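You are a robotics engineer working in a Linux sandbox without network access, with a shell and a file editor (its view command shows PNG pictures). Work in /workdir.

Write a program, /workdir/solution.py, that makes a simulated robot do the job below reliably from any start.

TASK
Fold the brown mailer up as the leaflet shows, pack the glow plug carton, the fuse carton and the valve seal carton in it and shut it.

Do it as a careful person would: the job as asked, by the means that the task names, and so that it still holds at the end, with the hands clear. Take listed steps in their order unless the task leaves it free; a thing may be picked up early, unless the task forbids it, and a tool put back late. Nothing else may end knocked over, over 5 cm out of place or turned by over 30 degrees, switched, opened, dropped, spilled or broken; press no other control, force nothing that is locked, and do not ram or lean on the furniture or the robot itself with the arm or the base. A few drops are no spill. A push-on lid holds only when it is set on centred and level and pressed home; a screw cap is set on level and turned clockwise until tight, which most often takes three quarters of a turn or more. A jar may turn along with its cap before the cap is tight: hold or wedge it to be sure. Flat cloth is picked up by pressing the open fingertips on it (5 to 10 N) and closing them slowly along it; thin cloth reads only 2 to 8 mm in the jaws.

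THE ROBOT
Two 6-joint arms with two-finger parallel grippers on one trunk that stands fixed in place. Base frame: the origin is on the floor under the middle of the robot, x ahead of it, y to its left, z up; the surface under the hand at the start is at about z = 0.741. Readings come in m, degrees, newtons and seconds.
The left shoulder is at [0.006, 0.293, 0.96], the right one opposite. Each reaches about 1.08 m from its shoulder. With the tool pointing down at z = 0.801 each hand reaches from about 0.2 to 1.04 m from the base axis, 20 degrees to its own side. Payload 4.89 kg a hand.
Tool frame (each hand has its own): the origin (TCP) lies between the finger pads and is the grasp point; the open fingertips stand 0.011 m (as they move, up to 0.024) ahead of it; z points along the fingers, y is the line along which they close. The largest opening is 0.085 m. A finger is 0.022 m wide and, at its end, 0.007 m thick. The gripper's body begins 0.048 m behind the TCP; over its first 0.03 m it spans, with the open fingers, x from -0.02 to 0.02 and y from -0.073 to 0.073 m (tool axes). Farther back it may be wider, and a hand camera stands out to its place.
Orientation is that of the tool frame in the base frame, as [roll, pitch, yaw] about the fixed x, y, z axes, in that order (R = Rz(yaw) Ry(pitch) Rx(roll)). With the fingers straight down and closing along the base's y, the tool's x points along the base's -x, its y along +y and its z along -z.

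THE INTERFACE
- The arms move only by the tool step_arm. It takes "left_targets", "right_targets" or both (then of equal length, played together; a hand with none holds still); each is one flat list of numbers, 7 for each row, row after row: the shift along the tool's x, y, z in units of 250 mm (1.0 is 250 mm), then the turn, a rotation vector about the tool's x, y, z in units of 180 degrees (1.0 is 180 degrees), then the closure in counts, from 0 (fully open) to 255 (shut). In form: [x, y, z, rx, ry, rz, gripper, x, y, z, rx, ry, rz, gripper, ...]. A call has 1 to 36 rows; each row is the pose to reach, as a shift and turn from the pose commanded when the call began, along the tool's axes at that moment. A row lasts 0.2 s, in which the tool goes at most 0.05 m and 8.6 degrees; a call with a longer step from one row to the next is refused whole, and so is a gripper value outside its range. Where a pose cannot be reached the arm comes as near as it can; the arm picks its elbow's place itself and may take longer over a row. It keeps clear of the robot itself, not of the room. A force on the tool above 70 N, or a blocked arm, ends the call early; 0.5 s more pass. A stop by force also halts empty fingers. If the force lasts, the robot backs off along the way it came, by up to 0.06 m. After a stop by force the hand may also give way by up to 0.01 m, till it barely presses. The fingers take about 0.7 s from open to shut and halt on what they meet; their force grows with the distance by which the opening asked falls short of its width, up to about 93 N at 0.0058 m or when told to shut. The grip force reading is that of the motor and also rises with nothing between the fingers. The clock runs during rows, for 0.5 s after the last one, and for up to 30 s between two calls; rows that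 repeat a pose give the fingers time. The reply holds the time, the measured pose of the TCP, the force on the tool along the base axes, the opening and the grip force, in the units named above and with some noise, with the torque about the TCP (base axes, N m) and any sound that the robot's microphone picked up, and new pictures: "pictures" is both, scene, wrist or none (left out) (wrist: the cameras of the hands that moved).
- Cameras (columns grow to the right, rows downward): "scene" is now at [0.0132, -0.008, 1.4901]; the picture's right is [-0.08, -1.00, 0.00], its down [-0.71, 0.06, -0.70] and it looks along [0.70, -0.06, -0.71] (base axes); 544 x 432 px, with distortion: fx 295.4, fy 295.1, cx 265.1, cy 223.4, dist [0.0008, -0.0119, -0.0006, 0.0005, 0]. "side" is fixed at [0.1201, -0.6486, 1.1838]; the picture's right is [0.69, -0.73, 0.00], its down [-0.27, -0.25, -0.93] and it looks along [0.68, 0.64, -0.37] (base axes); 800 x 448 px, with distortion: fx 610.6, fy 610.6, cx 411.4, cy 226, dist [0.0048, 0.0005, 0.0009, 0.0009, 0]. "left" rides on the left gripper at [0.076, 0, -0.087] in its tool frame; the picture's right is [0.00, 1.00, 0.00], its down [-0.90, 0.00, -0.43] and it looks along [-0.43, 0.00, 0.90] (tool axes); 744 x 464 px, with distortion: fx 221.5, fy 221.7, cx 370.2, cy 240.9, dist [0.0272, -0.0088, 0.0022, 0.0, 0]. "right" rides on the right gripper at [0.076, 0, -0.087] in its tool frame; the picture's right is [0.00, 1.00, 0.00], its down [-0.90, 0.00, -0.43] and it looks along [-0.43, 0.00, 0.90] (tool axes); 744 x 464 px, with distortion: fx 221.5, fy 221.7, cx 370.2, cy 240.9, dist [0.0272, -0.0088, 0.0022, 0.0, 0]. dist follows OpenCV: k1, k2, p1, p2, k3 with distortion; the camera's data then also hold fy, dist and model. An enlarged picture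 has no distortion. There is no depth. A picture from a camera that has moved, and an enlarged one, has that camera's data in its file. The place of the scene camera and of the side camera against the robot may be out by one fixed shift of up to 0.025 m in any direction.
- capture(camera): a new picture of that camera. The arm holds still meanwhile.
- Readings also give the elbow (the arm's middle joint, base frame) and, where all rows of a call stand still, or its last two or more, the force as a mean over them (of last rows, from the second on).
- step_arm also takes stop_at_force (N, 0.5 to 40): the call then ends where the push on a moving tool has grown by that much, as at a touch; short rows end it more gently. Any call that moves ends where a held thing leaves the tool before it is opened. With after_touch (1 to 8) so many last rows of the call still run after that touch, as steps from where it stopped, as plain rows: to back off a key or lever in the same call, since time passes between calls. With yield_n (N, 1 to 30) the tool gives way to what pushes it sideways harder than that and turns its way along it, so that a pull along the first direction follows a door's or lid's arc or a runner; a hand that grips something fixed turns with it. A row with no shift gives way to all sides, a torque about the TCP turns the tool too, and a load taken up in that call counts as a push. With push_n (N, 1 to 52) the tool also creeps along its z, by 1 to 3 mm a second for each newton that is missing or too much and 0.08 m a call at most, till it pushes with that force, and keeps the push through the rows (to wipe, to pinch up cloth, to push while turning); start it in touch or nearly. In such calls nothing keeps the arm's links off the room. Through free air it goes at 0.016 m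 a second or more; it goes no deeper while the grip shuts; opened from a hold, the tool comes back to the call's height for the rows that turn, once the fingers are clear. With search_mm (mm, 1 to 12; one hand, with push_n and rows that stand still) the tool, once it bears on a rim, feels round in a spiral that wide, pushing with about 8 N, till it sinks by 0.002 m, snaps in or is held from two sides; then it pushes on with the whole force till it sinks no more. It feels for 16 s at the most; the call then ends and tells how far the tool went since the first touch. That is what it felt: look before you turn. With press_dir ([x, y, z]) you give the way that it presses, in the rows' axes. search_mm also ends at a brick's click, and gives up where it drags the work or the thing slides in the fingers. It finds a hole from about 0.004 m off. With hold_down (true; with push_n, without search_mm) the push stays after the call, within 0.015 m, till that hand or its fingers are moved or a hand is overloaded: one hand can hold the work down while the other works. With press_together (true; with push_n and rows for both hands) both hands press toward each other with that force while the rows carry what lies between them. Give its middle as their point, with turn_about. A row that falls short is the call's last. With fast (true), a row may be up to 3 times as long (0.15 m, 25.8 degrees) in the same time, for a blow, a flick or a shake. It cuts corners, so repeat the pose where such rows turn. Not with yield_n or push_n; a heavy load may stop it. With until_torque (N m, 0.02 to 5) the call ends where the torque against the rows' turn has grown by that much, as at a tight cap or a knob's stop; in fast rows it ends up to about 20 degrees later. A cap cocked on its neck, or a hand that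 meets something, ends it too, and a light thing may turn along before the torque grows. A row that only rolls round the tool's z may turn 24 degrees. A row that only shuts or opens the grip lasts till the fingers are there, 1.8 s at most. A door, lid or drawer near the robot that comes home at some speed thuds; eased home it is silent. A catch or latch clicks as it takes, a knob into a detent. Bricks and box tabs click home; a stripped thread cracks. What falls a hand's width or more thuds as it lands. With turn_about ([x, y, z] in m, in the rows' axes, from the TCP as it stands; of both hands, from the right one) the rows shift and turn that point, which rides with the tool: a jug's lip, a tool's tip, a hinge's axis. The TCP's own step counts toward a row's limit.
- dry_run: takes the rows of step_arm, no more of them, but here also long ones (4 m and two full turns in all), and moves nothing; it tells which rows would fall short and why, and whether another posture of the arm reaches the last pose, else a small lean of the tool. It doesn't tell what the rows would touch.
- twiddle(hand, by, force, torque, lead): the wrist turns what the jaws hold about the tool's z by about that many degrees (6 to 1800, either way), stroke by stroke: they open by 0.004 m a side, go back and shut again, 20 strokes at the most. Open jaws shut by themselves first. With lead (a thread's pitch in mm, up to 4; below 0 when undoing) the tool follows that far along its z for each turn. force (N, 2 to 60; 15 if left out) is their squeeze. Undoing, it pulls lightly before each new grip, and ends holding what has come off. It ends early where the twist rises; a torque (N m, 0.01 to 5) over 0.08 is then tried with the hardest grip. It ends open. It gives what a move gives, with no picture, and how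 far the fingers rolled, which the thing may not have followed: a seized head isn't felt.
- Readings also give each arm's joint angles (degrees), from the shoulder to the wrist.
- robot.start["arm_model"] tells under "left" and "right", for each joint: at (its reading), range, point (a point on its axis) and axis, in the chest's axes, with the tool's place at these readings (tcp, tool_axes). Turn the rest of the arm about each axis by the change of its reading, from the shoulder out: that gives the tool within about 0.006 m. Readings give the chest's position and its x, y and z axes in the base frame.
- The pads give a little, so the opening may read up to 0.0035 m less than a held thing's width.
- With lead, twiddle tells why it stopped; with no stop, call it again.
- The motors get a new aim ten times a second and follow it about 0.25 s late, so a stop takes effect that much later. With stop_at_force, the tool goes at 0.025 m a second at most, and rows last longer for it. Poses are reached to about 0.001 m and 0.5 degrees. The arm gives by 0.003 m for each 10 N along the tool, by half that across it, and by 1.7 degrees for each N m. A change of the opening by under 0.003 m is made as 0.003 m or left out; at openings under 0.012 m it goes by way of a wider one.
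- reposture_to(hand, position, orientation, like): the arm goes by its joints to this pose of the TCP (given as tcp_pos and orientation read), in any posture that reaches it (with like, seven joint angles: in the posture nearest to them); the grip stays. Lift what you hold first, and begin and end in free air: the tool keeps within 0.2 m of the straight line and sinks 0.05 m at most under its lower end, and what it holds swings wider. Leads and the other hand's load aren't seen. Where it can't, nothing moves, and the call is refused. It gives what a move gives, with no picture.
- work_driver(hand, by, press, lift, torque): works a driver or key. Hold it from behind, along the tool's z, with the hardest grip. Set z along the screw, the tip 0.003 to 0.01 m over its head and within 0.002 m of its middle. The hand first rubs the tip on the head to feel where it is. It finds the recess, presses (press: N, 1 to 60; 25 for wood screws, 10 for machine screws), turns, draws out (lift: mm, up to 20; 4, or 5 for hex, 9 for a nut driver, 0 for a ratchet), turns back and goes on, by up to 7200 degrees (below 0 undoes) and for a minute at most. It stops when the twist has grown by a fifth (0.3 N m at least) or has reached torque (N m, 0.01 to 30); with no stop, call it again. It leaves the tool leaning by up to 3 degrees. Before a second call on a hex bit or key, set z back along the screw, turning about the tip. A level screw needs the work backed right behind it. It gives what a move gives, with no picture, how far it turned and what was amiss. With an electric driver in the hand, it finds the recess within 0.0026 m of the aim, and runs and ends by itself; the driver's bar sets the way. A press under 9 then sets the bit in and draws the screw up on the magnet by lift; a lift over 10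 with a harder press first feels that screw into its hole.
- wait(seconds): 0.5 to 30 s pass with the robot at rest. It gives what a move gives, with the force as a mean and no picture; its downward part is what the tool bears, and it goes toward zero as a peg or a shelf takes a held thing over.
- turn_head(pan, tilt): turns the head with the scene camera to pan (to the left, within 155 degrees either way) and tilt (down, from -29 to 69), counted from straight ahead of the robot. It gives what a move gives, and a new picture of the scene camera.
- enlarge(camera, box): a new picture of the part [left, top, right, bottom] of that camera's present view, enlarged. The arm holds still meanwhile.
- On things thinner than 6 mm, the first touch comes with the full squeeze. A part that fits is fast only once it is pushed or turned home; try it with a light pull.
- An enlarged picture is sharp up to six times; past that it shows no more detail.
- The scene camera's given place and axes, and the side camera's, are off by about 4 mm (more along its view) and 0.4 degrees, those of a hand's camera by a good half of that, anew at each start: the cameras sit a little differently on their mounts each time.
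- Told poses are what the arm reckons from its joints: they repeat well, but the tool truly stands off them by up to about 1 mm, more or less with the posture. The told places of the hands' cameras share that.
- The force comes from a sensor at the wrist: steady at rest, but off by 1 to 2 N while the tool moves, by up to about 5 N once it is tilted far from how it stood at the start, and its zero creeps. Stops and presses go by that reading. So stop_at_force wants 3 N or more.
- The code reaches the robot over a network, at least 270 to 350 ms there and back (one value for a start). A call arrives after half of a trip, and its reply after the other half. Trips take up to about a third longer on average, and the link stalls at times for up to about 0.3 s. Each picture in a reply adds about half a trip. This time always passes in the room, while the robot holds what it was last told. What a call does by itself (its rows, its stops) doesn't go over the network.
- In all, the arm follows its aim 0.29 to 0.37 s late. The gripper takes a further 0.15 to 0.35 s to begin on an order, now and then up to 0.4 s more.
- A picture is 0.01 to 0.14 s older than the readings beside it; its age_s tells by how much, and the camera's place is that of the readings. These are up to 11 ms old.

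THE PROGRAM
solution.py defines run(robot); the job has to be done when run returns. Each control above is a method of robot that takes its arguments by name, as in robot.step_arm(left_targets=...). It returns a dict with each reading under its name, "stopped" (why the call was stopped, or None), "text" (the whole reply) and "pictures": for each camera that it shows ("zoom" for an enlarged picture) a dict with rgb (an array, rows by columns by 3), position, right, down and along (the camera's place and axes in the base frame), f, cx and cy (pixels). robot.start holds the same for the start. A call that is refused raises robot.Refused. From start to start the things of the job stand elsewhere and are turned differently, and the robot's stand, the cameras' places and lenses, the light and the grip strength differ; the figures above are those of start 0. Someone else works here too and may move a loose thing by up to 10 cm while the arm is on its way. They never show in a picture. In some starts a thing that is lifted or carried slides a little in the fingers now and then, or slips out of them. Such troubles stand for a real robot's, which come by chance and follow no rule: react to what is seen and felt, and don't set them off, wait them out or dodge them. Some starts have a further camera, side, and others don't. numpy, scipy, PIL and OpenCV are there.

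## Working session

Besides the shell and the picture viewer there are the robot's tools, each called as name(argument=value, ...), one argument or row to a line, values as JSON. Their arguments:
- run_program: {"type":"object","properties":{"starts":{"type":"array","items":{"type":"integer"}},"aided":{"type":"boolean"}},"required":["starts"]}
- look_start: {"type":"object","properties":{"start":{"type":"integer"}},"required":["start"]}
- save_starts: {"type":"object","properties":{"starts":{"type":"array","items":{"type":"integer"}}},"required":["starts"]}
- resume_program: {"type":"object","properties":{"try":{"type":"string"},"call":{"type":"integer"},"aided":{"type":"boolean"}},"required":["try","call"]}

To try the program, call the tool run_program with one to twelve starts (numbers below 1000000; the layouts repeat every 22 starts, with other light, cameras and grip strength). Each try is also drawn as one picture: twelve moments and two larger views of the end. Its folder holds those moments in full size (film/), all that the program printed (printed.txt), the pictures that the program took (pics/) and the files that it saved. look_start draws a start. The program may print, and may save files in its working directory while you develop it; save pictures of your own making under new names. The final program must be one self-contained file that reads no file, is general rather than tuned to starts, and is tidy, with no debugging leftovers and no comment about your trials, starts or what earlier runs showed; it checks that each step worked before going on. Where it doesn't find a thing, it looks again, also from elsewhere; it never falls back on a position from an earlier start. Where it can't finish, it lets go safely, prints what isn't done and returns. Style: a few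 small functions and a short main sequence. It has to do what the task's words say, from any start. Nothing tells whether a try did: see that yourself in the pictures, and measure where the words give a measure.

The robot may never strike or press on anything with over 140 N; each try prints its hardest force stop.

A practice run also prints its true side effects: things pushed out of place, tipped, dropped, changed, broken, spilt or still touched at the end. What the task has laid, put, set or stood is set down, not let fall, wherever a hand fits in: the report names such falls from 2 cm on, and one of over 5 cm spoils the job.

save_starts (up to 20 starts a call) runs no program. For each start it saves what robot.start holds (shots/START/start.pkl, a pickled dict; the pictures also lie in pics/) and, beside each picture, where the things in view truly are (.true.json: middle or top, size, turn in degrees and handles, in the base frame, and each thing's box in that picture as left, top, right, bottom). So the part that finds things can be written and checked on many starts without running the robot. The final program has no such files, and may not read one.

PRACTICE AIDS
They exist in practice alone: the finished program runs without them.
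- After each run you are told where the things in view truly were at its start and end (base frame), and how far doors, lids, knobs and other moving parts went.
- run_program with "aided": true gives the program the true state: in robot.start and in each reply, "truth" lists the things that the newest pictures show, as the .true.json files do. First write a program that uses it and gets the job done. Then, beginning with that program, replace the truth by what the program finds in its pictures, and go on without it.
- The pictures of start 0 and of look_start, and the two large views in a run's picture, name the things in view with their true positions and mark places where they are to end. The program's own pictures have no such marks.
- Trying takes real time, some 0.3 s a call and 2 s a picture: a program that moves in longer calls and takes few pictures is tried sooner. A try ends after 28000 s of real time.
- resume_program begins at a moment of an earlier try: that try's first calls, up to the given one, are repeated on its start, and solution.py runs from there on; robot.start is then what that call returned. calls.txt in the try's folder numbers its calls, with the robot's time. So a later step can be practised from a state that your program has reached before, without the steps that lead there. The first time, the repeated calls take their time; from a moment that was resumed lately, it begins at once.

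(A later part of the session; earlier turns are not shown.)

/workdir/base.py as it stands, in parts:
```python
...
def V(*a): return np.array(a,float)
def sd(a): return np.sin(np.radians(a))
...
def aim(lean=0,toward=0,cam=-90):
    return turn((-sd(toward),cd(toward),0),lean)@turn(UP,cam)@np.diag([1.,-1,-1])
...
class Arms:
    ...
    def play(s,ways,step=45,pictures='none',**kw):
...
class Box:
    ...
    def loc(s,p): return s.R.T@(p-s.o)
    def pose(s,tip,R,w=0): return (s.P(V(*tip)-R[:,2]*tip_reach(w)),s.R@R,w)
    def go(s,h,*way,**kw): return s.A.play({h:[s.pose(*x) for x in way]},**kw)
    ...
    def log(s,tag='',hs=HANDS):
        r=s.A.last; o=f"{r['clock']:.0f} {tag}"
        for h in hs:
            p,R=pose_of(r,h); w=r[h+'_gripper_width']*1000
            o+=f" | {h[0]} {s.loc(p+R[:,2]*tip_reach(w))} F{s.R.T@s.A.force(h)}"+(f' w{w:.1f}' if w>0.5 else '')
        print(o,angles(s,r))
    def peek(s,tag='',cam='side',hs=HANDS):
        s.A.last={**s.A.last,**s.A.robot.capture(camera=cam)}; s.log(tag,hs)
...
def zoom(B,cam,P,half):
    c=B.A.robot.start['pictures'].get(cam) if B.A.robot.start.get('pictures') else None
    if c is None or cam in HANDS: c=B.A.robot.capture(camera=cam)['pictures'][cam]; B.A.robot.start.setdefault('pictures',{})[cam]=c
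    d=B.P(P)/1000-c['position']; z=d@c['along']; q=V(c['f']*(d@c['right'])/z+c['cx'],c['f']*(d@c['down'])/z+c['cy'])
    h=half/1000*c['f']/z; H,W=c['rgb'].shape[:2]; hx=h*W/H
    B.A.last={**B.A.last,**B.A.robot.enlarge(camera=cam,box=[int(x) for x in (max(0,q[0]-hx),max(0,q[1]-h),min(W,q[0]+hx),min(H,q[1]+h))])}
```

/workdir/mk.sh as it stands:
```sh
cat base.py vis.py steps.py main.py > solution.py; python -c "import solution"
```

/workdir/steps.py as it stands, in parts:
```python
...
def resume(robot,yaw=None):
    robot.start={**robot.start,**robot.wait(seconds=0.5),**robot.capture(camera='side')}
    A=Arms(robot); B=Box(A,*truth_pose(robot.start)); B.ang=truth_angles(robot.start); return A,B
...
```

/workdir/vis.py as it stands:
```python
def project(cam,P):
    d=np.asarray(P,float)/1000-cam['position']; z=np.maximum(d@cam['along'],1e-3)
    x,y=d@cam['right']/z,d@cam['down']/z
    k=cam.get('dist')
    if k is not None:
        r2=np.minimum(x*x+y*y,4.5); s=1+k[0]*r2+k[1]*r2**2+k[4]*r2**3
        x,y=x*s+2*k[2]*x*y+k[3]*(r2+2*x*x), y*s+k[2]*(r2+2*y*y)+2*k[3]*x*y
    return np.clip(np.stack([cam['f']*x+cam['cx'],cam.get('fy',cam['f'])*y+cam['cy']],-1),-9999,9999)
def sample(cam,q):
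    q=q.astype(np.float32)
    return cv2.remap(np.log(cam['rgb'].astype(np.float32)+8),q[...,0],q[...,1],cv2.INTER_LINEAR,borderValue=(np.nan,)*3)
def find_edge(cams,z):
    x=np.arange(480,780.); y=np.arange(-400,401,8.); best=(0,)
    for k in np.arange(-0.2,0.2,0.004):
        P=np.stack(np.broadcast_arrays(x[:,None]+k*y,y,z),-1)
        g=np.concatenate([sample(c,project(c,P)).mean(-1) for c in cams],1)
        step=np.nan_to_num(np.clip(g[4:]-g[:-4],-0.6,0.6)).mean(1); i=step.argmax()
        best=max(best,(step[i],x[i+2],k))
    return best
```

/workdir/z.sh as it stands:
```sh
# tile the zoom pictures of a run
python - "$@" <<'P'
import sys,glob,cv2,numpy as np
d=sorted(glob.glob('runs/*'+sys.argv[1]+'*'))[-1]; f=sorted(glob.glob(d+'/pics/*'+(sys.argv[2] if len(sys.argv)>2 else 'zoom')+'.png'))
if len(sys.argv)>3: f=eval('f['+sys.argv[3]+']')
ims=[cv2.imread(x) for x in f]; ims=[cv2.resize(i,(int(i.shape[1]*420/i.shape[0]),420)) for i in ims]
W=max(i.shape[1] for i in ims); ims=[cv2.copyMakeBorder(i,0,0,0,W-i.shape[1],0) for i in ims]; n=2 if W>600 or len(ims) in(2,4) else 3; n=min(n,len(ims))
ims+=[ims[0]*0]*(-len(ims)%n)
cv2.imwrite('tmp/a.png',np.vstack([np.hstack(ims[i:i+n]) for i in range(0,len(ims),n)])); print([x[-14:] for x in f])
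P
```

```bash
cd /workdir && ls runs/016_start0/film runs/016_start20/film runs/016_start0/pics; cat runs/016_start0/printed.txt | cut -c1-220; cat runs/016_start20/printed.txt | cut -c1-220 | head -20; cat runs/016_start0/calls.txt | cut -c1-120 | head -40; cat model.py chk.py
```

```text
runs/016_start0/film:
00_0s.png
01_16s.png
02_31s.png
03_55s.png
04_75s.png
05_91s.png
06_109s.png
07_126s.png
08_150s.png
09_178s.png
10_202s.png
11_243s.png

runs/016_start0/pics:
000_left.json
000_left.png
000_right.json
000_right.png
000_scene.json
000_scene.png
000_side.json
000_side.png
001_left.json
001_left.png
001_right.json
001_right.png
001_scene.json
001_scene.png
011_side.json
011_side.png
027_side.json
027_side.png
031_side.json
031_side.png
035_side.json
035_side.png
045_side.json
045_side.png
051_side.json
051_side.png
060_side.json
060_side.png
066_side.json
066_side.png
074_side.json
074_side.png
082_side.json
082_side.png
089_side.json
089_side.png
099_side.json
099_side.png
107_side.json
107_side.png
114_side.json
114_side.png
127_side.json
127_side.png
128_zoom.json
128_zoom.png

runs/016_start20/film:
00_0s.png
01_14s.png
02_29s.png
03_56s.png
04_78s.png
05_93s.png
06_113s.png
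07_129s.png
08_154s.png
09_183s.png
10_206s.png
11_247s.png
578.0 0.056000000000000216
17 drag42 M[-3.  1.  1.] -1 t0
48 bw | l [-39.2 -34.5  10.3] F[-1.7 -4.  26.6] w60.9 | r [62.  14.9 37. ] F[-1.4 -0.6  0.6] M[ -7. -11.   1.] 6 t0
57 rest | l [-39.2 -34.5  10.3] F[-1.6 -4.2 26.8] w60.9 | r [191.4 123.7  98.5] F[-0.5 -4.2  0.9] M[ -7. -11.   1.] 6 t0
62  M[ -7. -11.   1.] 6 t0
83 fw | l [-50.  -17.3  38.6] F[-0.5 -4.5  5. ] | r [45.1 29.2  3. ] F[ 0.8  4.  21.2] w59.7 M[-1.  7.  1.] -3 t0 fw=133
   ! ['stopped in row 3 (right hand): the held thing left the tool; the commanded pose is now the measured one']
92  M[-1.  4.  1.] -3 t0 fw=70
106 slid M[-2.  2.  1.] -0 t0 fw=69
117 lbe M[0. 0. 1.] 0 t0 fw=69
134 lfe M[-0.  1.  1.] -1 t0 fw=63 lfe=151
150 low M[-0.  1.  1.] -1 t0 fw=63 lfe=89 low=89
164  M[0. 0. 1.] -1 t0 fw=63 lfe=81 low=43
185 rbe M[1. 1. 1.] -0 t0 fw=63 lfe=81 low=43
202 rfe M[1. 2. 1.] 1 t0 fw=65 lfe=81 low=43 rfe=154
   ! ["right hand out of reach, approached as far as the arm can: row 9 (row 9: the arm would meet the robot's body; short by 0.007 m and 0.0 degrees)"]
   ! ['stops so far: 1, the hardest at 98 N', 'stopped in row 8 (right hand): the force on the tool passed its limit at 98 N (the readings are from after the stop); the commanded pose is now the measured one']
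   ! ['stops so far: 1, the hardest at 98 N']
218 row M[-12.  14.   4.] 4 t2 fw=64 lbe=2 lfe=81 low=42 rfe=82 row=76 rwt=1
   ! ['stops so far: 1, the hardest at 98 N']
   ! ['stops so far: 1, the hardest at 98 N']
   ! ['stops so far: 1, the hardest at 98 N']
   ! ['stops so far: 1, the hardest at 98 N']
   ! ['stops so far: 1, the hardest at 98 N']
   ! ['stops so far: 1, the hardest at 98 N']
   ! ['stops so far: 1, the hardest at 98 N']
   ! ['stops so far: 1, the hardest at 98 N']
   ! ['stops so far: 1, the hardest at 98 N']
   ! ['stops so far: 1, the hardest at 98 N']
   ! ['stops so far: 1, the hardest at 98 N']
242  M[-13.  11.   1.] 3 t0 fw=64 lbe=1 lfe=81 low=42 rfe=82 row=34 rwt=1
242  M[0. 0. 1.] -0 t0 fw=64 lbe=1 lfe=81 low=42 rfe=82 row=34 rwt=1
660.0 0.10400000000000026
14 drag-3 M[-1.  1.  1.] -0 t0
50 bw | l [-40.2 -33.5  10.2] F[-2.3  5.2 27.9] w62.0 | r [61.9 15.2 36.2] F[ 0.2 -0.2  0.8] M[-6. -7.  1.] 5 t0
58 rest | l [-40.2 -33.5  10.2] F[-1.5  5.9 27.5] w62.0 | r [190.8 124.6  98.8] F[ 0.4 -1.5  0.5] M[-6. -7.  1.] 5 t0
   ! ['stopped in row 1 (left hand): the held thing left the tool; the commanded pose is now the measured one']
64  M[-6. -8.  1.] 4 t0
85 fw | l [-49.6 -17.9  39. ] F[ 1.8 -1.1  2.6] | r [45.4 30.   2.4] F[ 2.8  3.9 24.8] w62.5 M[1. 8. 1.] -3 t0 fw=132
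   ! ['stopped in row 3 (right hand): the held thing left the tool; the commanded pose is now the measured one']
95  M[-0.  5.  1.] -3 t0 fw=69
109 slid M[-0.  7.  1.] -1 t0 fw=69
121 lbe M[0. 0. 1.] -0 t0 fw=69
138 lfe M[0. 0. 1.] -0 t0 fw=65 lfe=151
154 low M[-0.  1.  1.] -0 t0 fw=64 lfe=89 low=88
   ! ['stopped in row 1 (right hand): the held thing left the tool; the commanded pose is now the measured one']
168  M[0. 0. 1.] -0 t0 fw=64 lfe=81 low=43
190 rbe M[1. 0. 1.] 0 t0 fw=64 lfe=81 low=43
206 rfe M[1. 1. 1.] 0 t0 fw=64 lfe=81 low=43 rfe=152
222 row M[1. 1. 1.] 1 t0 fw=63 lfe=81 low=43 rfe=89 row=89
   ! ['stopped in row 1 (left hand): the held thing left the tool; the commanded pose is now the measured one']
246  M[ 2. -4.  1.] 0 t0 fw=63 lfe=81 low=41 rfe=82 row=41
1 2.1 s step_arm
2 6.3 s step_arm
3 8.0 s step_arm
4 9.4 s step_arm
5 10.6 s step_arm
6 11.8 s step_arm
7 16.1 s step_arm
8 17.4 s step_arm
9 17.8 s capture
10 20.9 s step_arm
11 24.1 s step_arm
12 26.3 s step_arm
13 28.7 s step_arm
14 30.9 s step_arm
15 32.5 s step_arm
16 34.3 s step_arm
17 35.7 s step_arm
18 37.2 s step_arm
19 45.4 s step_arm
20 48.5 s step_arm
21 48.8 s capture
22 54.6 s step_arm
23 57.1 s step_arm
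24 57.5 s capture
25 58.8 s step_arm
26 61.9 s step_arm
27 62.2 s capture
28 64.6 s step_arm
29 68.6 s step_arm
30 70.4 s step_arm
31 72.6 s step_arm
32 75.4 s step_arm
33 82.8 s step_arm
34 83.2 s capture
35 86.2 s step_arm
36 87.4 s step_arm
37 90.8 s step_arm
38 92.3 s step_arm
39 92.7 s capture
40 96.7 s step_arm
"""offline model: kinematics, gripper outline, blank panels (mm)"""
import numpy as np, cv2, pickle
from scipy.spatial.transform import Rotation as Rot
S=pickle.load(open('/workdir/shots/6/start.pkl','rb')); AM=S['arm_model']; CH=np.array([0,0,0.96])
J=[0,1,3,4,5,6]
def fk(h,q):
    m=AM[h]; R=np.eye(3); t=np.zeros(3); pts=[]; axs=[]
    for k,j in enumerate(J):
        a=np.array(m['axis'][j]); a=a/np.linalg.norm(a); p=np.array(m['point'][j])
        pts.append(R@p+t+CH); axs.append(R@a)
        Q=Rot.from_rotvec(a*np.radians(q[k]-m['at'][j])).as_matrix()
        t=t+R@(p-Q@p); R=R@Q
    return R@np.array(m['tcp'])+t+CH, R@np.array(m['tool_axes']).T, np.array(pts), np.array(axs)
def home(h): return np.array(AM[h]['at'])[J]
def ik(h,p,R,q):
    q=np.array(q,float); rg=np.array(AM[h]['range'])[J]
    for i in range(40):
        p0,R0,pts,axs=fk(h,q); e=np.r_[p-p0,0.3*Rot.from_matrix(R@R0.T).as_rotvec()]
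        if np.linalg.norm(e)<2e-4: break
        Jm=np.vstack([np.cross(axs,p0-pts).T,0.3*axs.T])
        d=np.degrees(Jm.T@np.linalg.solve(Jm@Jm.T+1e-5*np.eye(6),e)); d*=min(1,12/np.abs(d).max())
        q=np.clip(q+d,rg[:,0],rg[:,1])
    return q,np.linalg.norm(e)*1000
def boxpts(lo,hi,d=4):
    ax=[np.linspace(a,b,max(2,int(abs(b-a)/d)+1)) for a,b in zip(lo,hi)]
    G=np.stack(np.meshgrid(*ax,indexing='ij'),-1); m=np.ones(G.shape[:3],bool); m[1:-1,1:-1,1:-1]=False
    return G[m]
def link(a,b,r,x):
    n=int(np.linalg.norm(np.subtract(a,b))/4)+2; c=np.linspace(a,b,n); an=np.arange(0,6.28,0.7)
    c=(c[:,None]+r*np.stack([np.cos(an),np.sin(an)],-1)).reshape(-1,2)
    return np.vstack([np.c_[np.full(len(c),xx),c] for xx in np.linspace(-x,x,5)])
def tipz(w): return -81+56.7*np.cos(np.arcsin((w/2+6.8-13.2)/56.7))+48.7
def gripper(w):
    out={}; f=w/2; tz=tipz(w); A=(f+6.8,tz-48.7); B=(A[0]+17,A[1]-6.5)
    s=(f+6.8-13.2)/56.7; C=(np.interp(w,[0,35,85],[55,62,63.5]),np.interp(w,[0,35,85],[-65,-75,-91]))
    for sg,n in((1,'+'),(-1,'-')):
        M=np.array([1,sg,1])
        out['pad'+n]=boxpts((-11,f,tz-37.5),(11,f+6.5,tz),2)*M
        out['sup'+n]=boxpts((-7.5,f+6.5,tz-42),(7.5,f+12.5,tz-6),3)*M
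        out['link'+n]=np.vstack([link((13.2,-81),A,6,19.5),link(A,B,6,13.5),link(B,C,6.5,13.5)])*M
    out['palm']=np.vstack([boxpts((-15,-15,-50),(15,15,-65),5),boxpts((-20,-32,-65),(20,32,-75),5),boxpts((-30,-42,-75),(30,42,-105),6)])
    an=np.arange(0,6.28,0.2)
    out['body']=np.vstack([np.c_[r*np.cos(an),r*np.sin(an),np.full(len(an),z)] for z,r in [(z,38) for z in range(-105,-150,-8)]+[(z,40) for z in range(-150,-250,-10)]])
    out['cam']=np.vstack([boxpts((63,-13,-82),(95,13,-116),5),boxpts((38,-6,-110),(65,6,-128),5)])
    out['block']=boxpts((-62,-15,-84),(-30,15,-122),5)
    return out
def rect(u0,u1,v0,v1): return [(u0,v0),(u1,v0),(u1,v1),(u0,v1)]
PAN={'base':(None,None,None,rect(-98,98,-56.5,56.5)),
 'fw':('base',(0,-56.5),(-1,0),rect(-96,96,-125.2,-56.5)),'bw':('base',(0,56.5),(1,0),rect(-96,96,56.5,125.2)),
 'l':('bw',(0,125.2),(1,0),rect(-88,88,125.2,235.2)),'tf':('l',(0,235.2),(1,0),[(-83,235.2),(83,235.2),(83,280),(77,291),(63,297),(-63,297),(-77,291),(-83,280)])}
for s,n in((1,'r'),(-1,'l')):
    m=lambda P,t=1:[(s*a,t*b) for a,b in P]
    ear=[(94.9,60),(149,60),(149,108.5),(124,123),(94.9,124.5)]
    PAN[n+'fe']=('fw',(s*94.9,0),(0,-s),m(ear,-1)); PAN[n+'be']=('bw',(s*94.9,0),(0,-s),m(ear))
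    PAN[n+'ow']=('base',(s*98.3,0),(0,-s),m(rect(98.3,167.3,-58.5,58.5)))
    PAN[n+'wt']=(n+'ow',(s*167.3,0),(0,-s),m(rect(167.3,174,-54,54)))
    PAN[n+'iw']=(n+'wt',(s*174,0),(0,-s),m([(174,-52),(242,-52),(245.5,-40),(245.5,40),(242,52),(174,52)]))
    PAN[n+'lw']=('l',(s*87.2,0),(0,-s),m([(87.2,127),(112,136),(135,152),(149,172),(149,206),(87.2,226)]))
def frames(ang):
    F={}
    for n,(par,p,a,poly) in PAN.items():
        if par is None: F[n]=(np.eye(3),np.zeros(3)); continue
        R,t=F[par]; p=np.array([*p,1.5]); Q=Rot.from_rotvec(np.array([*a,0.])*np.radians(ang.get(n,0))).as_matrix()
        F[n]=(R@Q,t+R@(p-Q@p))
    return F
def pdist(P,poly):
    """signed distance of points (panel frame) to the slab"""
    A=np.array(poly,float); B=np.roll(A,-1,0); E=B-A
    if np.sum(A[:,0]*B[:,1]-A[:,1]*B[:,0])<0: return pdist(P,poly[::-1])
    D=P[:,None,:2]-A; t=np.clip((D*E).sum(-1)/(E*E).sum(-1),0,1)
    d=np.linalg.norm(D-t[...,None]*E,axis=-1).min(1); ins=((E[:,0]*D[...,1]-E[:,1]*D[...,0])>=0).all(1)
    d=np.where(ins,-d,d); z=np.abs(P[:,2]-1.5)-1.5
    return np.where((d<0)&(z<0),np.maximum(d,z),np.hypot(np.maximum(d,0),np.maximum(z,0)))
def cloud(p,R,w): return {k:v@R.T+p for k,v in gripper(w).items()}
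def clear(cl,ang,edge,lim=8):
    F=frames(ang); out={}; P=np.vstack(list(cl.values())); lab=np.concatenate([[k]*len(v) for k,v in cl.items()])
    for n,(R,t) in F.items():
        Q=(P-t)@R; near=np.abs(Q[:,2]-1.5)<lim+2
        if not near.any(): continue
        d=pdist(Q[near],PAN[n][3]); i=d.argmin()
        if d[i]<lim: out[n]=(round(float(d[i]),1),str(lab[near][i]))
    a=np.stack([edge-P[:,1],np.maximum(P[:,2],-40-P[:,2])],-1); d=np.where((a<0).all(1),a.max(1),np.linalg.norm(np.maximum(a,0),axis=1)); i=d.argmin()
    if d[i]<lim: out['table']=(round(float(d[i]),1),str(lab[i]))
    return out
def capsules(h,q):
    p,R,pts,axs=fk(h,q); w3=pts[5]+axs[5]*0; w2=pts[4]; w1=pts[3]; el=pts[2]
    z=R[:,2]; c=p-z*0.242
    return [(el,w1,0.05),(w1,w2,0.052),(w2,c,0.052),(c+z*0.09,c-z*0.03,0.045),(pts[1],el+(pts[1]-pts[0]),0.06)]
def segd(P,a,b):
    e=b-a; t=np.clip((P-a)@e/(e@e),0,1); return np.linalg.norm(P-a-t[:,None]*e,axis=1)
def draw(ang,cls,az,el,size=420,sc=0.8,ctr=(0,30,70)):
    im=np.full((size,size,3),255,np.uint8); a,e=np.radians([az,el])
    d=np.array([np.sin(a)*np.cos(e),np.cos(a)*np.cos(e),-np.sin(e)]); r=np.array([np.cos(a),-np.sin(a),0]); dn=np.cross(d,r)
    P=[];C=[]
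    for i,(n,(R,t)) in enumerate(frames(ang).items()):
        poly=np.array(PAN[n][3]); lo,hi=poly.min(0),poly.max(0)
        G=np.stack(np.meshgrid(np.arange(lo[0],hi[0],1.),np.arange(lo[1],hi[1],1.)),-1).reshape(-1,2); G=np.c_[G,np.full(len(G),1.5)]
        G=G[pdist(G,PAN[n][3])<0]; P.append(G@R.T+t); k=0.55+0.4*abs(R[:,2]@np.array([0.3,0.5,0.81]))
        C.append(np.tile(np.array([110+i%3*25,190,235])*k,(len(G),1)))
    for cl in cls:
        for k,v in cl.items(): P.append(v); C.append(np.tile((0,0,255) if 'pad' in k else (200,80,0) if k in('cam','block') else (60,60,60),(len(v),1)))
    P=np.vstack(P)-ctr; C=np.vstack(C); o=np.argsort(-P@d); x=(P[o]@r*sc+size/2).astype(int); y=(P[o]@dn*sc+size/2).astype(int)
    m=(x>=0)&(x<size-1)&(y>=0)&(y<size-1); im[y[m],x[m]]=C[o][m]
    return im
if __name__=='__main__':
    for h in AM: print(fk(h,home(h))[0],S[h+'_tcp_pos'],fk(h,home(h))[2])
    print([round(tipz(w),1) for w in (0,20,35,50,65,85)])
    R=Rot.from_euler('xyz',[180,0,180],degrees=True).as_matrix()
    ang=dict(fw=74,bw=74,rfe=82,rbe=82,row=46,lbe=30); cl=cloud(np.array([-40,0,27.]),R,0)
    print(clear(cl,ang,-30))
    cv2.imwrite('tmp/m.png',np.hstack([draw(ang,[cl],a,e) for a,e in((30,30),(90,0),(0,0))]))
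from model import *
import model
np.set_printoptions(precision=1, suppress=True, linewidth=170)
def V(*a): return np.array(a,float)
def sd(a): return np.sin(np.radians(a))
def cd(a): return np.cos(np.radians(a))
def ori(z,x):
    z=V(*z); z/=np.linalg.norm(z); x=V(*x); x=x-z*(x@z); x/=np.linalg.norm(x)
    return np.column_stack([x,np.cross(z,x),z])
def aim(lean,toward,cam):
    """tool leaning by lean from vertical, its wrist towards azimuth toward (0=+u, 90=+v); camera at azimuth cam before leaning"""
    return Rot.from_rotvec(np.radians(lean)*V(-sd(toward),cd(toward),0)).as_matrix()@ori((0,0,-1),(cd(cam),sd(cam),0))
def touch(panel,spot,ang,R,gap=0):
    Q,t=frames(ang)[panel]; n=-Q[:,2]
    return Q@V(*spot,0)+t+n*(11*abs(R[:,0]@n)+6.5*abs(R[:,1]@n)+gap)
RB=Rot.from_euler('z',-90,degrees=True).as_matrix()
class Chk:
    def __init__(s,edge,xs=(0.56,0.68),y=0.0,v=False):
        s.v=v
        s.edge=edge; s.xs=xs; s.y=y; s.q={(h,x):home(h) for h in AM for x in xs}; s.cl={}; s.ims=[]; s.pose={}
        for k in s.q: s.q[k]=ik(k[0],V(0.55,0.2 if k[0]=='left' else -0.2,1.0),np.diag([-1,1,-1.]),s.q[k])[0]; s.pose[k]=fk(k[0],s.q[k])[:2]
    def at(s,h,tip,R,w,ang,tag='',show=None,lim=8):
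        p=V(*tip)-R[:,2]*tipz(w); s.cl[h]=cloud(p,R,w); msg=''
        for x in s.xs:
            P=V(x-s.edge/1000,s.y,0.74)+RB@p/1000; p0,R0=s.pose[h,x]; rv=Rot.from_matrix(R0.T@RB@R).as_rotvec(); n=int(np.linalg.norm(rv)/0.3+np.linalg.norm(P-p0)/0.1)+1
            for k in range(1,n+1): s.q[h,x],e=ik(h,p0+(P-p0)*k/n,R0@Rot.from_rotvec(rv*k/n).as_matrix(),s.q[h,x])
            s.pose[h,x]=(P,RB@R); q=s.q[h,x]
            msg+=(' q%s'%q.round().astype(int) if s.v else '')+(' MISS%.0f'%e if e>1 else '')+(' j4%s'%(fk(h,q)[2][3:5]*1000).round().ravel() if fk(h,q)[2][3:5,0].min()<0.29 else '')
        c=clear(s.cl[h],ang,s.edge,lim)
        if len(s.cl)==2:
            from scipy.spatial import cKDTree
            a,b=[np.vstack(list(v.values())) for v in s.cl.values()]; d=cKDTree(a).query(b)[0].min()
            A,B=[capsules(k,s.q[k,s.xs[0]]) for k in AM]
            d2=min(segd(np.linspace(a[0],a[1],12),b[0],b[1]).min()-a[2]-b[2] for a in A for b in B)*1000
            if min(d,d2)<60: c['hands']=(round(d),round(d2))
        print(tag,h[0],V(*tip).round(),msg,' '.join(f'{k}:{v[0]},{v[1]}' for k,v in c.items()))
        if show: s.ims.append(np.hstack([draw(ang,list(s.cl.values()),a,e,size=400) for a,e in show]))
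    def save(s): cv2.imwrite('/workdir/tmp/m.png',np.vstack(s.ims))
VW=((30,30),(-90,0),(0,0),(0,90))
```

View /workdir/runs/016_start0/film/02_31s.png

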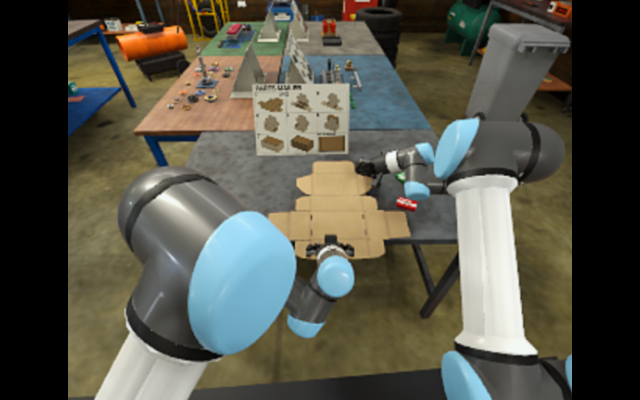

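```bash
cd /workdir && ls runs/003_start4/pics runs/004_start4/pics tmp pics | head -120
```

```text
pics:

runs/003_start4/pics:
001_zoom.png
003_zoom.png
004_zoom.png

runs/004_start4/pics:
008_zoom.png
014_right.png

tmp:
a.png
b.png
c1.py
c2.py
e.py
g.png
gm.py
lay.pkl
lay.py
m.png
m0.png
m1.png
```

```bash
cd /workdir && cat > solution.py <<'E'
def run(robot):
    r=robot.enlarge(camera='scene',box=[195,82,312,175])
    print(r['text'][:1500]); print({k:(v if k!='rgb' else v.shape) for k,v in r['pictures']['zoom'].items()})
    r=robot.capture(camera='left')
    print(r['text'][:1500]); print({k:(v if k!='rgb' else v.shape) for k,v in r['pictures']['left'].items()}); print(list(r))
E
```

```text
(no output)
```

run_program(
  starts=[0],
)

```text
start 0: the program ran to its end; ended at 1 s after 2 calls; force stops 0; side effects: none; picture: runs/028_start0/film.png
truly, at the start (base frame, m): brown mailer middle [0.791, -0.131, 0.742], turned -135.0 degrees; glow plug carton middle [0.711, 0.307, 0.749], turned 31.0 degrees; brown mailer inside top [0.793, -0.134, 0.744], turned -135.0 degrees; fuse carton middle [0.719, -0.392, 0.748], turned -118.0 degrees; valve seal carton middle [0.875, -0.433, 0.749], turned -66.0 degrees; brown mailer right inner wall middle [0.644, -0.279, 0.742], turned to 0.0 degrees (shut 90.0, open 0.0); brown mailer right wall top middle [0.67, -0.252, 0.742], turned to 0.0 degrees (shut 90.0, open 0.0); brown mailer right outer wall middle [0.697, -0.225, 0.742], turned to -0.0 degrees (shut 90.0, open 0.0); brown mailer right back ear middle [0.769, -0.28, 0.742], turned to 0.0 degrees (shut 90.0, open 0.0); brown mailer right lid wing middle [0.839, -0.338, 0.742], turned to 0.0 degrees (shut 90.0, open 0.0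); brown mailer front wall middle [0.726, -0.067, 0.742], turned to 0.0 degrees (shut 90.0, open 0.0); brown mailer right front ear middle [0.642, -0.153, 0.742], turned to -0.0 degrees (shut 90.0, open 0.0); brown mailer left front ear middle [0.812, 0.017, 0.742], turned to -0.0 degrees (shut 90.0, open 0.0)
truly, at the end (base frame, m): brown mailer middle [0.791, -0.131, 0.742], turned -135.0 degrees; glow plug carton middle [0.711, 0.307, 0.749], turned 31.0 degrees; brown mailer inside top [0.793, -0.134, 0.744], turned -135.0 degrees; fuse carton middle [0.719, -0.392, 0.748], turned -118.0 degrees; valve seal carton middle [0.875, -0.433, 0.749], turned -66.0 degrees; brown mailer right inner wall middle [0.644, -0.279, 0.742], turned to 0.0 degrees (shut 90.0, open 0.0); brown mailer right wall top middle [0.67, -0.252, 0.742], turned to 0.0 degrees (shut 90.0, open 0.0); brown mailer right outer wall middle [0.697, -0.225, 0.742], turned to -0.0 degrees (shut 90.0, open 0.0); brown mailer right back ear middle [0.769, -0.28, 0.742], turned to 0.0 degrees (shut 90.0, open 0.0); brown mailer right lid wing middle [0.839, -0.338, 0.742], turned to 0.0 degrees (shut 90.0, open 0.0); brown mailer front wall middle [0.726, -0.067, 0.742], turned to 0.0 degrees (shut 90.0, open 0.0); brown mailer right front ear middle [0.642, -0.153, 0.742], turned to -0.0 degrees (shut 90.0, open 0.0); brown mailer left front ear middle [0.812, 0.017, 0.742], turned to -0.0 degrees (shut 90.0, open 0.0)
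truly, parts that move: brown mailer right inner wall turns from 90 (shut) to 0 (open) degrees: 0 at the start, 0 to 0 on the way, 0 at the end; brown mailer right wall top turns from 90 (shut) to 0 (open) degrees: 0 at the start, 0 to 0 on the way, 0 at the end; brown mailer right outer wall turns from 90 (shut) to 0 (open) degrees: -0 at the start, -0 to -0 on the way, -0 at the end; brown mailer right back ear turns from 90 (shut) to 0 (open) degrees: 0 at the start, 0 to 0 on the way, 0 at the end; brown mailer right lid wing turns from 90 (shut) to 0 (open) degrees: 0 at the start, 0 to 0 on the way, 0 at the end; brown mailer front wall turns from 90 (shut) to 0 (open) degrees: 0 at the start, 0 to 0 on the way, 0 at the end; brown mailer right front ear turns from 90 (shut) to 0 (open) degrees: -0 at the start, -0 to -0 on the way, -0 at the end; brown mailer left front ear turns from 90 (shut) to 0 (open) degrees: -0 at the start, -0 to -0 on the way, -0 at the end
4.65 times; it has an f, cx and cy of its own
{'position': array([ 0.0133, -0.008 ,  1.4901]), 'right': array([-0.0801, -0.9968,  0.    ]), 'down': array([-0.708 ,  0.0569, -0.7039]), 'along': array([ 0.7016, -0.0563, -0.7103]), 'f': 1372.7, 'cx': 325.9, 'cy': 658.9, 'age_s': 0.1, 'rgb': (435, 544, 3)}
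taken
{'position': array([0.4825, 0.0633, 1.1703]), 'right': array([ 5.e-04,  1.e+00, -3.e-04]), 'down': array([ 9.028e-01, -3.000e-04,  4.301e-01]), 'along': array([ 4.301e-01, -5.000e-04, -9.028e-01]), 'f': 221.5, 'cx': 370.2, 'cy': 240.9, 'fy': 221.7, 'dist': array([ 0.0272, -0.0088,  0.0022,  0.    ,  0.    ]), 'model': 'radial', 'age_s': 0.106, 'rgb': (464, 744, 3)}
['stopped', 'text', 'taken', 'pictures']
```

```bash
cd /workdir && python3 -c "
import cv2,glob
i=cv2.imread(glob.glob('runs/028_start0/pics/*zoom.png')[0]); cv2.imwrite('tmp/a.png',cv2.resize(i,None,fx=2,fy=2,interpolation=cv2.INTER_CUBIC))"; ls runs/028_start0/pics
```

```text
000_left.json
000_left.png
000_right.json
000_right.png
000_scene.json
000_scene.png
000_side.json
000_side.png
001_zoom.json
001_zoom.png
002_left.json
002_left.png
```

View /workdir/tmp/a.png

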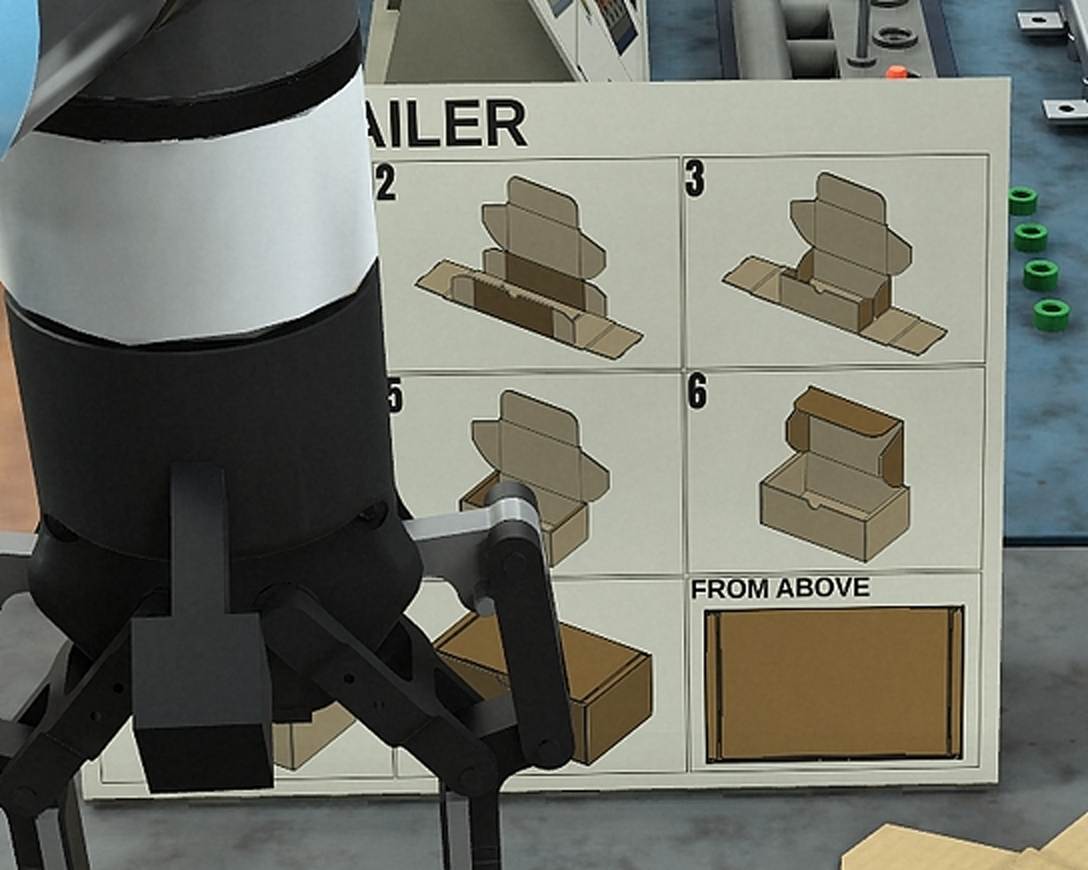

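```bash
cd /workdir && cat > main.py <<'E'
def run(robot):
    A,B=resume(robot)
    Rh=aim(50,-90); Rp=aim(58,-22); z=3+11*sd(50); w=60
    B.A.play({'left':[B.pose((-40,-100,120),Rh,w),B.pose((-40,-100,z+10),Rh,w)],'right':[B.pose((190,250,150),Rp),B.pose((185,255,40),Rp)]})
    for d in (4,8,11,14):
        B.go('left',((-40,-100,z-d),Rh,w),step=4); B.peek('d%d'%d)
        print([(t['name'],B.loc(V(*t['centre'])*1000)) for t in B.A.last['truth'] if 'tuck' in t['name']])
    zoom(B,'side',(0,100,30),200)
    for u in (120,90,62):
        B.go('right',((u,259,32),Rp),step=20); zoom(B,'side',(60,230,50),100); B.log()
    B.go('left',((-40,-100,z+20),Rh,w),step=6); zoom(B,'side',(60,230,50),100); B.log()
E
sh mk.sh; sed -n '/^def run/,$p' runs/017_start11/solution.py; grep -n "def ear_grip\|def draw_up" -A3 runs/017_start11/solution.py
```

```text
def run(robot):
    A,B=resume(robot); park(B,'left','right'); sync(A); retruth(B)
    draw_up(B,'left'); zoom(B,'side',(0,0,60),130)
    roll(B,'right'); park(B,'right')
    B.shift('left',(0,0,60)); park(B,'left'); retruth(B)
    zoom(B,'scene',(0,0,50),130); B.log(hs=[])
189:def draw_up(B,h):
190-    s=SIDE[h]
191-    def at(t,sink):
192-        k=np.clip((t-64)/28,0,1); v=56.5+61*cd(t)-38*sd(t)
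```

resume_program(
  try="runs/016_start0",
  call=10,
  aided=true,
)

```text
start 0: the program ran to its end; ended at 43 s after 20 calls; force stops 0; side effects: none; picture: runs/029_start0/film.png
truly, at the start (base frame, m): brown mailer middle [0.791, -0.131, 0.742], turned -135.0 degrees; glow plug carton middle [0.711, 0.307, 0.749], turned 31.0 degrees; brown mailer inside top [0.793, -0.134, 0.744], turned -135.0 degrees; fuse carton middle [0.719, -0.392, 0.748], turned -118.0 degrees; valve seal carton middle [0.875, -0.433, 0.749], turned -66.0 degrees; brown mailer right inner wall middle [0.644, -0.279, 0.742], turned to 0.0 degrees (shut 90.0, open 0.0); brown mailer right wall top middle [0.67, -0.252, 0.742], turned to 0.0 degrees (shut 90.0, open 0.0); brown mailer right outer wall middle [0.697, -0.225, 0.742], turned to -0.0 degrees (shut 90.0, open 0.0); brown mailer right back ear middle [0.769, -0.28, 0.742], turned to 0.0 degrees (shut 90.0, open 0.0); brown mailer right lid wing middle [0.839, -0.338, 0.742], turned to 0.0 degrees (shut 90.0, open 0.0); brown mailer front wall middle [0.726, -0.067, 0.742], turned to 0.0 degrees (shut 90.0, open 0.0); brown mailer right front ear middle [0.642, -0.153, 0.742], turned to -0.0 degrees (shut 90.0, open 0.0); brown mailer left front ear middle [0.812, 0.017, 0.742], turned to -0.0 degrees (shut 90.0, open 0.0)
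truly, at the end (base frame, m): brown mailer middle [0.627, -0.116, 0.751], turned -91.0 degrees; glow plug carton middle [0.711, 0.307, 0.749], turned 31.0 degrees; brown mailer inside top [0.631, -0.117, 0.753], turned -91.0 degrees; fuse carton middle [0.719, -0.392, 0.748], turned -118.0 degrees; valve seal carton middle [0.875, -0.433, 0.749], turned -66.0 degrees; brown mailer front wall middle [0.538, -0.116, 0.736], turned to -1.4 degrees (shut 90.0, open 0.0); brown mailer right lid wing middle [0.804, -0.231, 0.778], turned to 0.0 degrees (shut 90.0, open 0.0); brown mailer left front ear middle [0.54, 0.004, 0.735], turned to 0.0 degrees (shut 90.0, open 0.0); brown mailer tuck flap middle [0.891, -0.119, 0.79], turned to -0.0 degrees (shut 90.0, open 0.0); brown mailer lid middle [0.806, -0.118, 0.777], turned to 0.1 degrees (shut 90.0, open 0.0); brown mailer left outer wall middle [0.629, 0.017, 0.75], turned to 0.0 degrees (shut 90.0, open 0.0); brown mailer right back ear middle [0.715, -0.237, 0.765], turned to 0.0 degrees (shut 90.0, open 0.0); brown mailer left wall top middle [0.629, 0.054, 0.749], turned to 0.0 degrees (shut 90.0, open 0.0); brown mailer right front ear middle [0.538, -0.236, 0.737], turned to 0.0 degrees (shut 90.0, open 0.0); brown mailer back wall middle [0.718, -0.117, 0.764], turned to -0.2 degrees (shut 90.0, open 0.0); brown mailer left inner wall middle [0.63, 0.092, 0.749], turned to 0.0 degrees (shut 90.0, open 0.0)
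truly, parts that move: brown mailer right inner wall turns from 90 (shut) to 0 (open) degrees: 0 at the start, 0 to 0 on the way, -0 at the end; brown mailer right wall top turns from 90 (shut) to 0 (open) degrees: 0 at the start, 0 to 0 on the way, 0 at the end; brown mailer right outer wall turns from 90 (shut) to 0 (open) degrees: -0 at the start, -0 to -0 on the way, 0 at the end; brown mailer right back ear turns from 90 (shut) to 0 (open) degrees: 0 at the start, 0 to 0 on the way, 0 at the end; brown mailer right lid wing turns from 90 (shut) to 0 (open) degrees: 0 at the start, 0 to 0 on the way, 0 at the end; brown mailer front wall turns from 90 (shut) to 0 (open) degrees: 0 at the start, -3.6 to 0 on the way, -1.4 at the end; brown mailer right front ear turns from 90 (shut) to 0 (open) degrees: -0 at the start, -0 to -0 on the way, 0 at the end; brown mailer left front ear turns from 90 (shut) to 0 (open) degrees: -0 at the start, -0 to -0 on the way, 0 at the end
28 d4 | l [-41.4 -99.4   7.3] F[-1.  -1.4  2.8] w60.3 | r [184.  254.7  39.1] F[-0.7 -2.7  0.7] M[0. 0. 2.] -0 t1 fw=-3
[('brown mailer tuck flap', array([ -0.3, 266.6,   6. ]))]
30 d8 | l [-41.4 -99.4   3.7] F[-0.2 -0.8  2.7] w60.3 | r [184.  254.7  39. ] F[-0.4 -1.9  0.9] M[0. 0. 7.] -0 t6 fw=-3
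[('brown mailer tuck flap', array([ -0.1, 264.6,  32. ]))]
31 d11 | l [-41.4 -99.7   0.9] F[ 0.3 -1.3  2.8] w60.3 | r [184.  254.7  39. ] F[-0.5 -2.5  0.8] M[ 0. -1. 12.] -0 t10 fw=-4
[('brown mailer tuck flap', array([  0.1, 261.6,  55. ]))]
33 d14 | l [ -41.5 -100.1   -2.7] F[-0.3 -1.3  3.3] w60.3 | r [184.  254.7  39. ] F[-1.  -2.2  0.7] M[ 0. -2. 15.] -0 t13 fw=-4
[('brown mailer tuck flap', array([ -0.6, 257.6,  73. ]))]
36  | l [ -41.5 -100.3   -2.8] F[ 0.5 -1.5  3.5] w60.3 | r [119.1 258.7  31. ] F[-0.1 -2.8  0.1] M[ 0. -2. 15.] -0 t13 fw=-4
38  | l [ -41.5 -100.4   -2.7] F[-0.2 -1.7  3.3] w60.3 | r [ 89.2 259.1  31.1] F[-1.6 -3.   0.1] M[ 0. -3. 15.] -0 t13 fw=-4
40  | l [ -41.5 -100.5   -2.8] F[ 0.4 -2.2  3.1] w60.3 | r [ 60.9 258.2  31.2] F[-0.3 -3.   0.4] M[ 0. -3. 15.] -0 t13 fw=-4
43  | l [-41.8 -99.8  30.4] F[-0.7 -2.4  0.3] w60.3 | r [ 61.1 258.4  31.2] F[-0.5 -3.2 -0.2] M[-1. -3. 13.] 1 t11 fw=-1
```

```bash
cd /workdir && sh z.sh 029; cp tmp/a.png tmp/b.png; cat > main.py <<'E'
def run(robot):
    A=Arms(robot); B=Box(A,(630.4,-117.5,740.5),-92); 
    B.peek('start'); zoom(B,'side',(60,230,50),100)
    Rh=aim(50,-90); Rp=aim(58,-22); z=3+11*sd(50); w=60
    B.go('left',((-40,-100,z+20),Rh,w),step=6); zoom(B,'side',(60,230,50),100); B.log()
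    B.go('left',((-40,-35,40),Rh,w),((-40,-35,z+12),Rh,w)); zoom(B,'side',(60,230,50),100); B.log()
    B.go('left',((-40,-35,z-7.5),Rh,w),step=5); zoom(B,'side',(60,230,50),100); B.log()
E
sh mk.sh
```

```text
['s/029_zoom.png', 's/031_zoom.png', 's/034_zoom.png', 's/036_zoom.png', 's/038_zoom.png']
```

resume_program(
  try="runs/016_start0",
  call=13,
  aided=true,
)

```text
start 0: the program ran to its end; ended at 38 s after 9 calls; force stops 0; side effects: post box is still touched; picture: runs/030_start0/film.png
truly, at the start (base frame, m): brown mailer middle [0.791, -0.131, 0.742], turned -135.0 degrees; glow plug carton middle [0.711, 0.307, 0.749], turned 31.0 degrees; brown mailer inside top [0.793, -0.134, 0.744], turned -135.0 degrees; fuse carton middle [0.719, -0.392, 0.748], turned -118.0 degrees; valve seal carton middle [0.875, -0.433, 0.749], turned -66.0 degrees; brown mailer right inner wall middle [0.644, -0.279, 0.742], turned to 0.0 degrees (shut 90.0, open 0.0); brown mailer right wall top middle [0.67, -0.252, 0.742], turned to 0.0 degrees (shut 90.0, open 0.0); brown mailer right outer wall middle [0.697, -0.225, 0.742], turned to -0.0 degrees (shut 90.0, open 0.0); brown mailer right back ear middle [0.769, -0.28, 0.742], turned to 0.0 degrees (shut 90.0, open 0.0); brown mailer right lid wing middle [0.839, -0.338, 0.742], turned to 0.0 degrees (shut 90.0, open 0.0); brown mailer front wall middle [0.726, -0.067, 0.742], turned to 0.0 degrees (shut 90.0, open 0.0); brown mailer right front ear middle [0.642, -0.153, 0.742], turned to -0.0 degrees (shut 90.0, open 0.0); brown mailer left front ear middle [0.812, 0.017, 0.742], turned to -0.0 degrees (shut 90.0, open 0.0)
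truly, at the end (base frame, m): brown mailer middle [0.624, -0.114, 0.742], turned -88.0 degrees; glow plug carton middle [0.711, 0.307, 0.749], turned 31.0 degrees; brown mailer inside top [0.628, -0.113, 0.744], turned -88.0 degrees; fuse carton middle [0.719, -0.392, 0.748], turned -118.0 degrees; valve seal carton middle [0.875, -0.433, 0.749], turned -66.0 degrees; brown mailer front wall middle [0.533, -0.116, 0.742], turned to -0.9 degrees (shut 90.0, open 0.0); brown mailer right lid wing middle [0.807, -0.221, 0.742], turned to -0.0 degrees (shut 90.0, open 0.0); brown mailer left front ear middle [0.531, 0.004, 0.742], turned to 0.0 degrees (shut 90.0, open 0.0); brown mailer left outer wall middle [0.62, 0.019, 0.742], turned to 0.0 degrees (shut 90.0, open 0.0); brown mailer tuck flap middle [0.89, -0.106, 0.742], turned to 0.2 degrees (shut 90.0, open 0.0); brown mailer back wall middle [0.715, -0.111, 0.742], turned to 0.1 degrees (shut 90.0, open 0.0); brown mailer left wall top middle [0.619, 0.057, 0.742], turned to 0.0 degrees (shut 90.0, open 0.0); brown mailer lid middle [0.804, -0.109, 0.742], turned to -0.1 degrees (shut 90.0, open 0.0); brown mailer left back ear middle [0.71, 0.009, 0.742], turned to 0.0 degrees (shut 90.0, open 0.0); brown mailer right front ear middle [0.538, -0.236, 0.742], turned to 0.2 degrees (shut 90.0, open 0.0); brown mailer right back ear middle [0.717, -0.231, 0.742], turned to -0.0 degrees (shut 90.0, open 0.0)
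truly, parts that move: brown mailer right inner wall turns from 90 (shut) to 0 (open) degrees: 0 at the start, 0 to 0 on the way, -0 at the end; brown mailer right wall top turns from 90 (shut) to 0 (open) degrees: 0 at the start, 0 to 0 on the way, 0 at the end; brown mailer right outer wall turns from 90 (shut) to 0 (open) degrees: -0 at the start, -0 to -0 on the way, 0 at the end; brown mailer right back ear turns from 90 (shut) to 0 (open) degrees: 0 at the start, 0 to 0 on the way, -0 at the end; brown mailer right lid wing turns from 90 (shut) to 0 (open) degrees: 0 at the start, -0.1 to 0 on the way, -0 at the end; brown mailer front wall turns from 90 (shut) to 0 (open) degrees: 0 at the start, -3.6 to 0 on the way, -0.9 at the end; brown mailer right front ear turns from 90 (shut) to 0 (open) degrees: -0 at the start, -0 to 0.2 on the way, 0.2 at the end; brown mailer left front ear turns from 90 (shut) to 0 (open) degrees: -0 at the start, -0 to -0 on the way, 0 at the end
29 start | l [-39.5 -94.4  -1.7] F[-0.5 -2.1  2. ] w60.3 | r [ 73.9 260.3  33. ] F[-0.8 -2.5  0.2] M[ 3.  1. 15.] -2 t13 bw=-1 fw=-4
32  | l [ -40.3 -100.5   31. ] F[-0.6 -2.2  0.2] w60.3 | r [ 74.1 260.4  33.1] F[-0.7 -2.5  0.3] M[ 2.  1. 13.] -1 t11 fw=-2
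35  | l [-40.6 -35.2  23.4] F[-0.2 -1.   0.9] w60.3 | r [ 74.  260.4  33.1] F[-0.7 -3.   0.6] M[-4. -7.  1.] 4 t0 fw=-1
37  | l [-40.3 -35.1  10.6] F[-2.1 -2.5 15.1] w60.3 | r [ 74.  260.2  33.4] F[-0.6 -2.7  0.4] M[-3. -7.  1.] 4 t0 fw=-1
```

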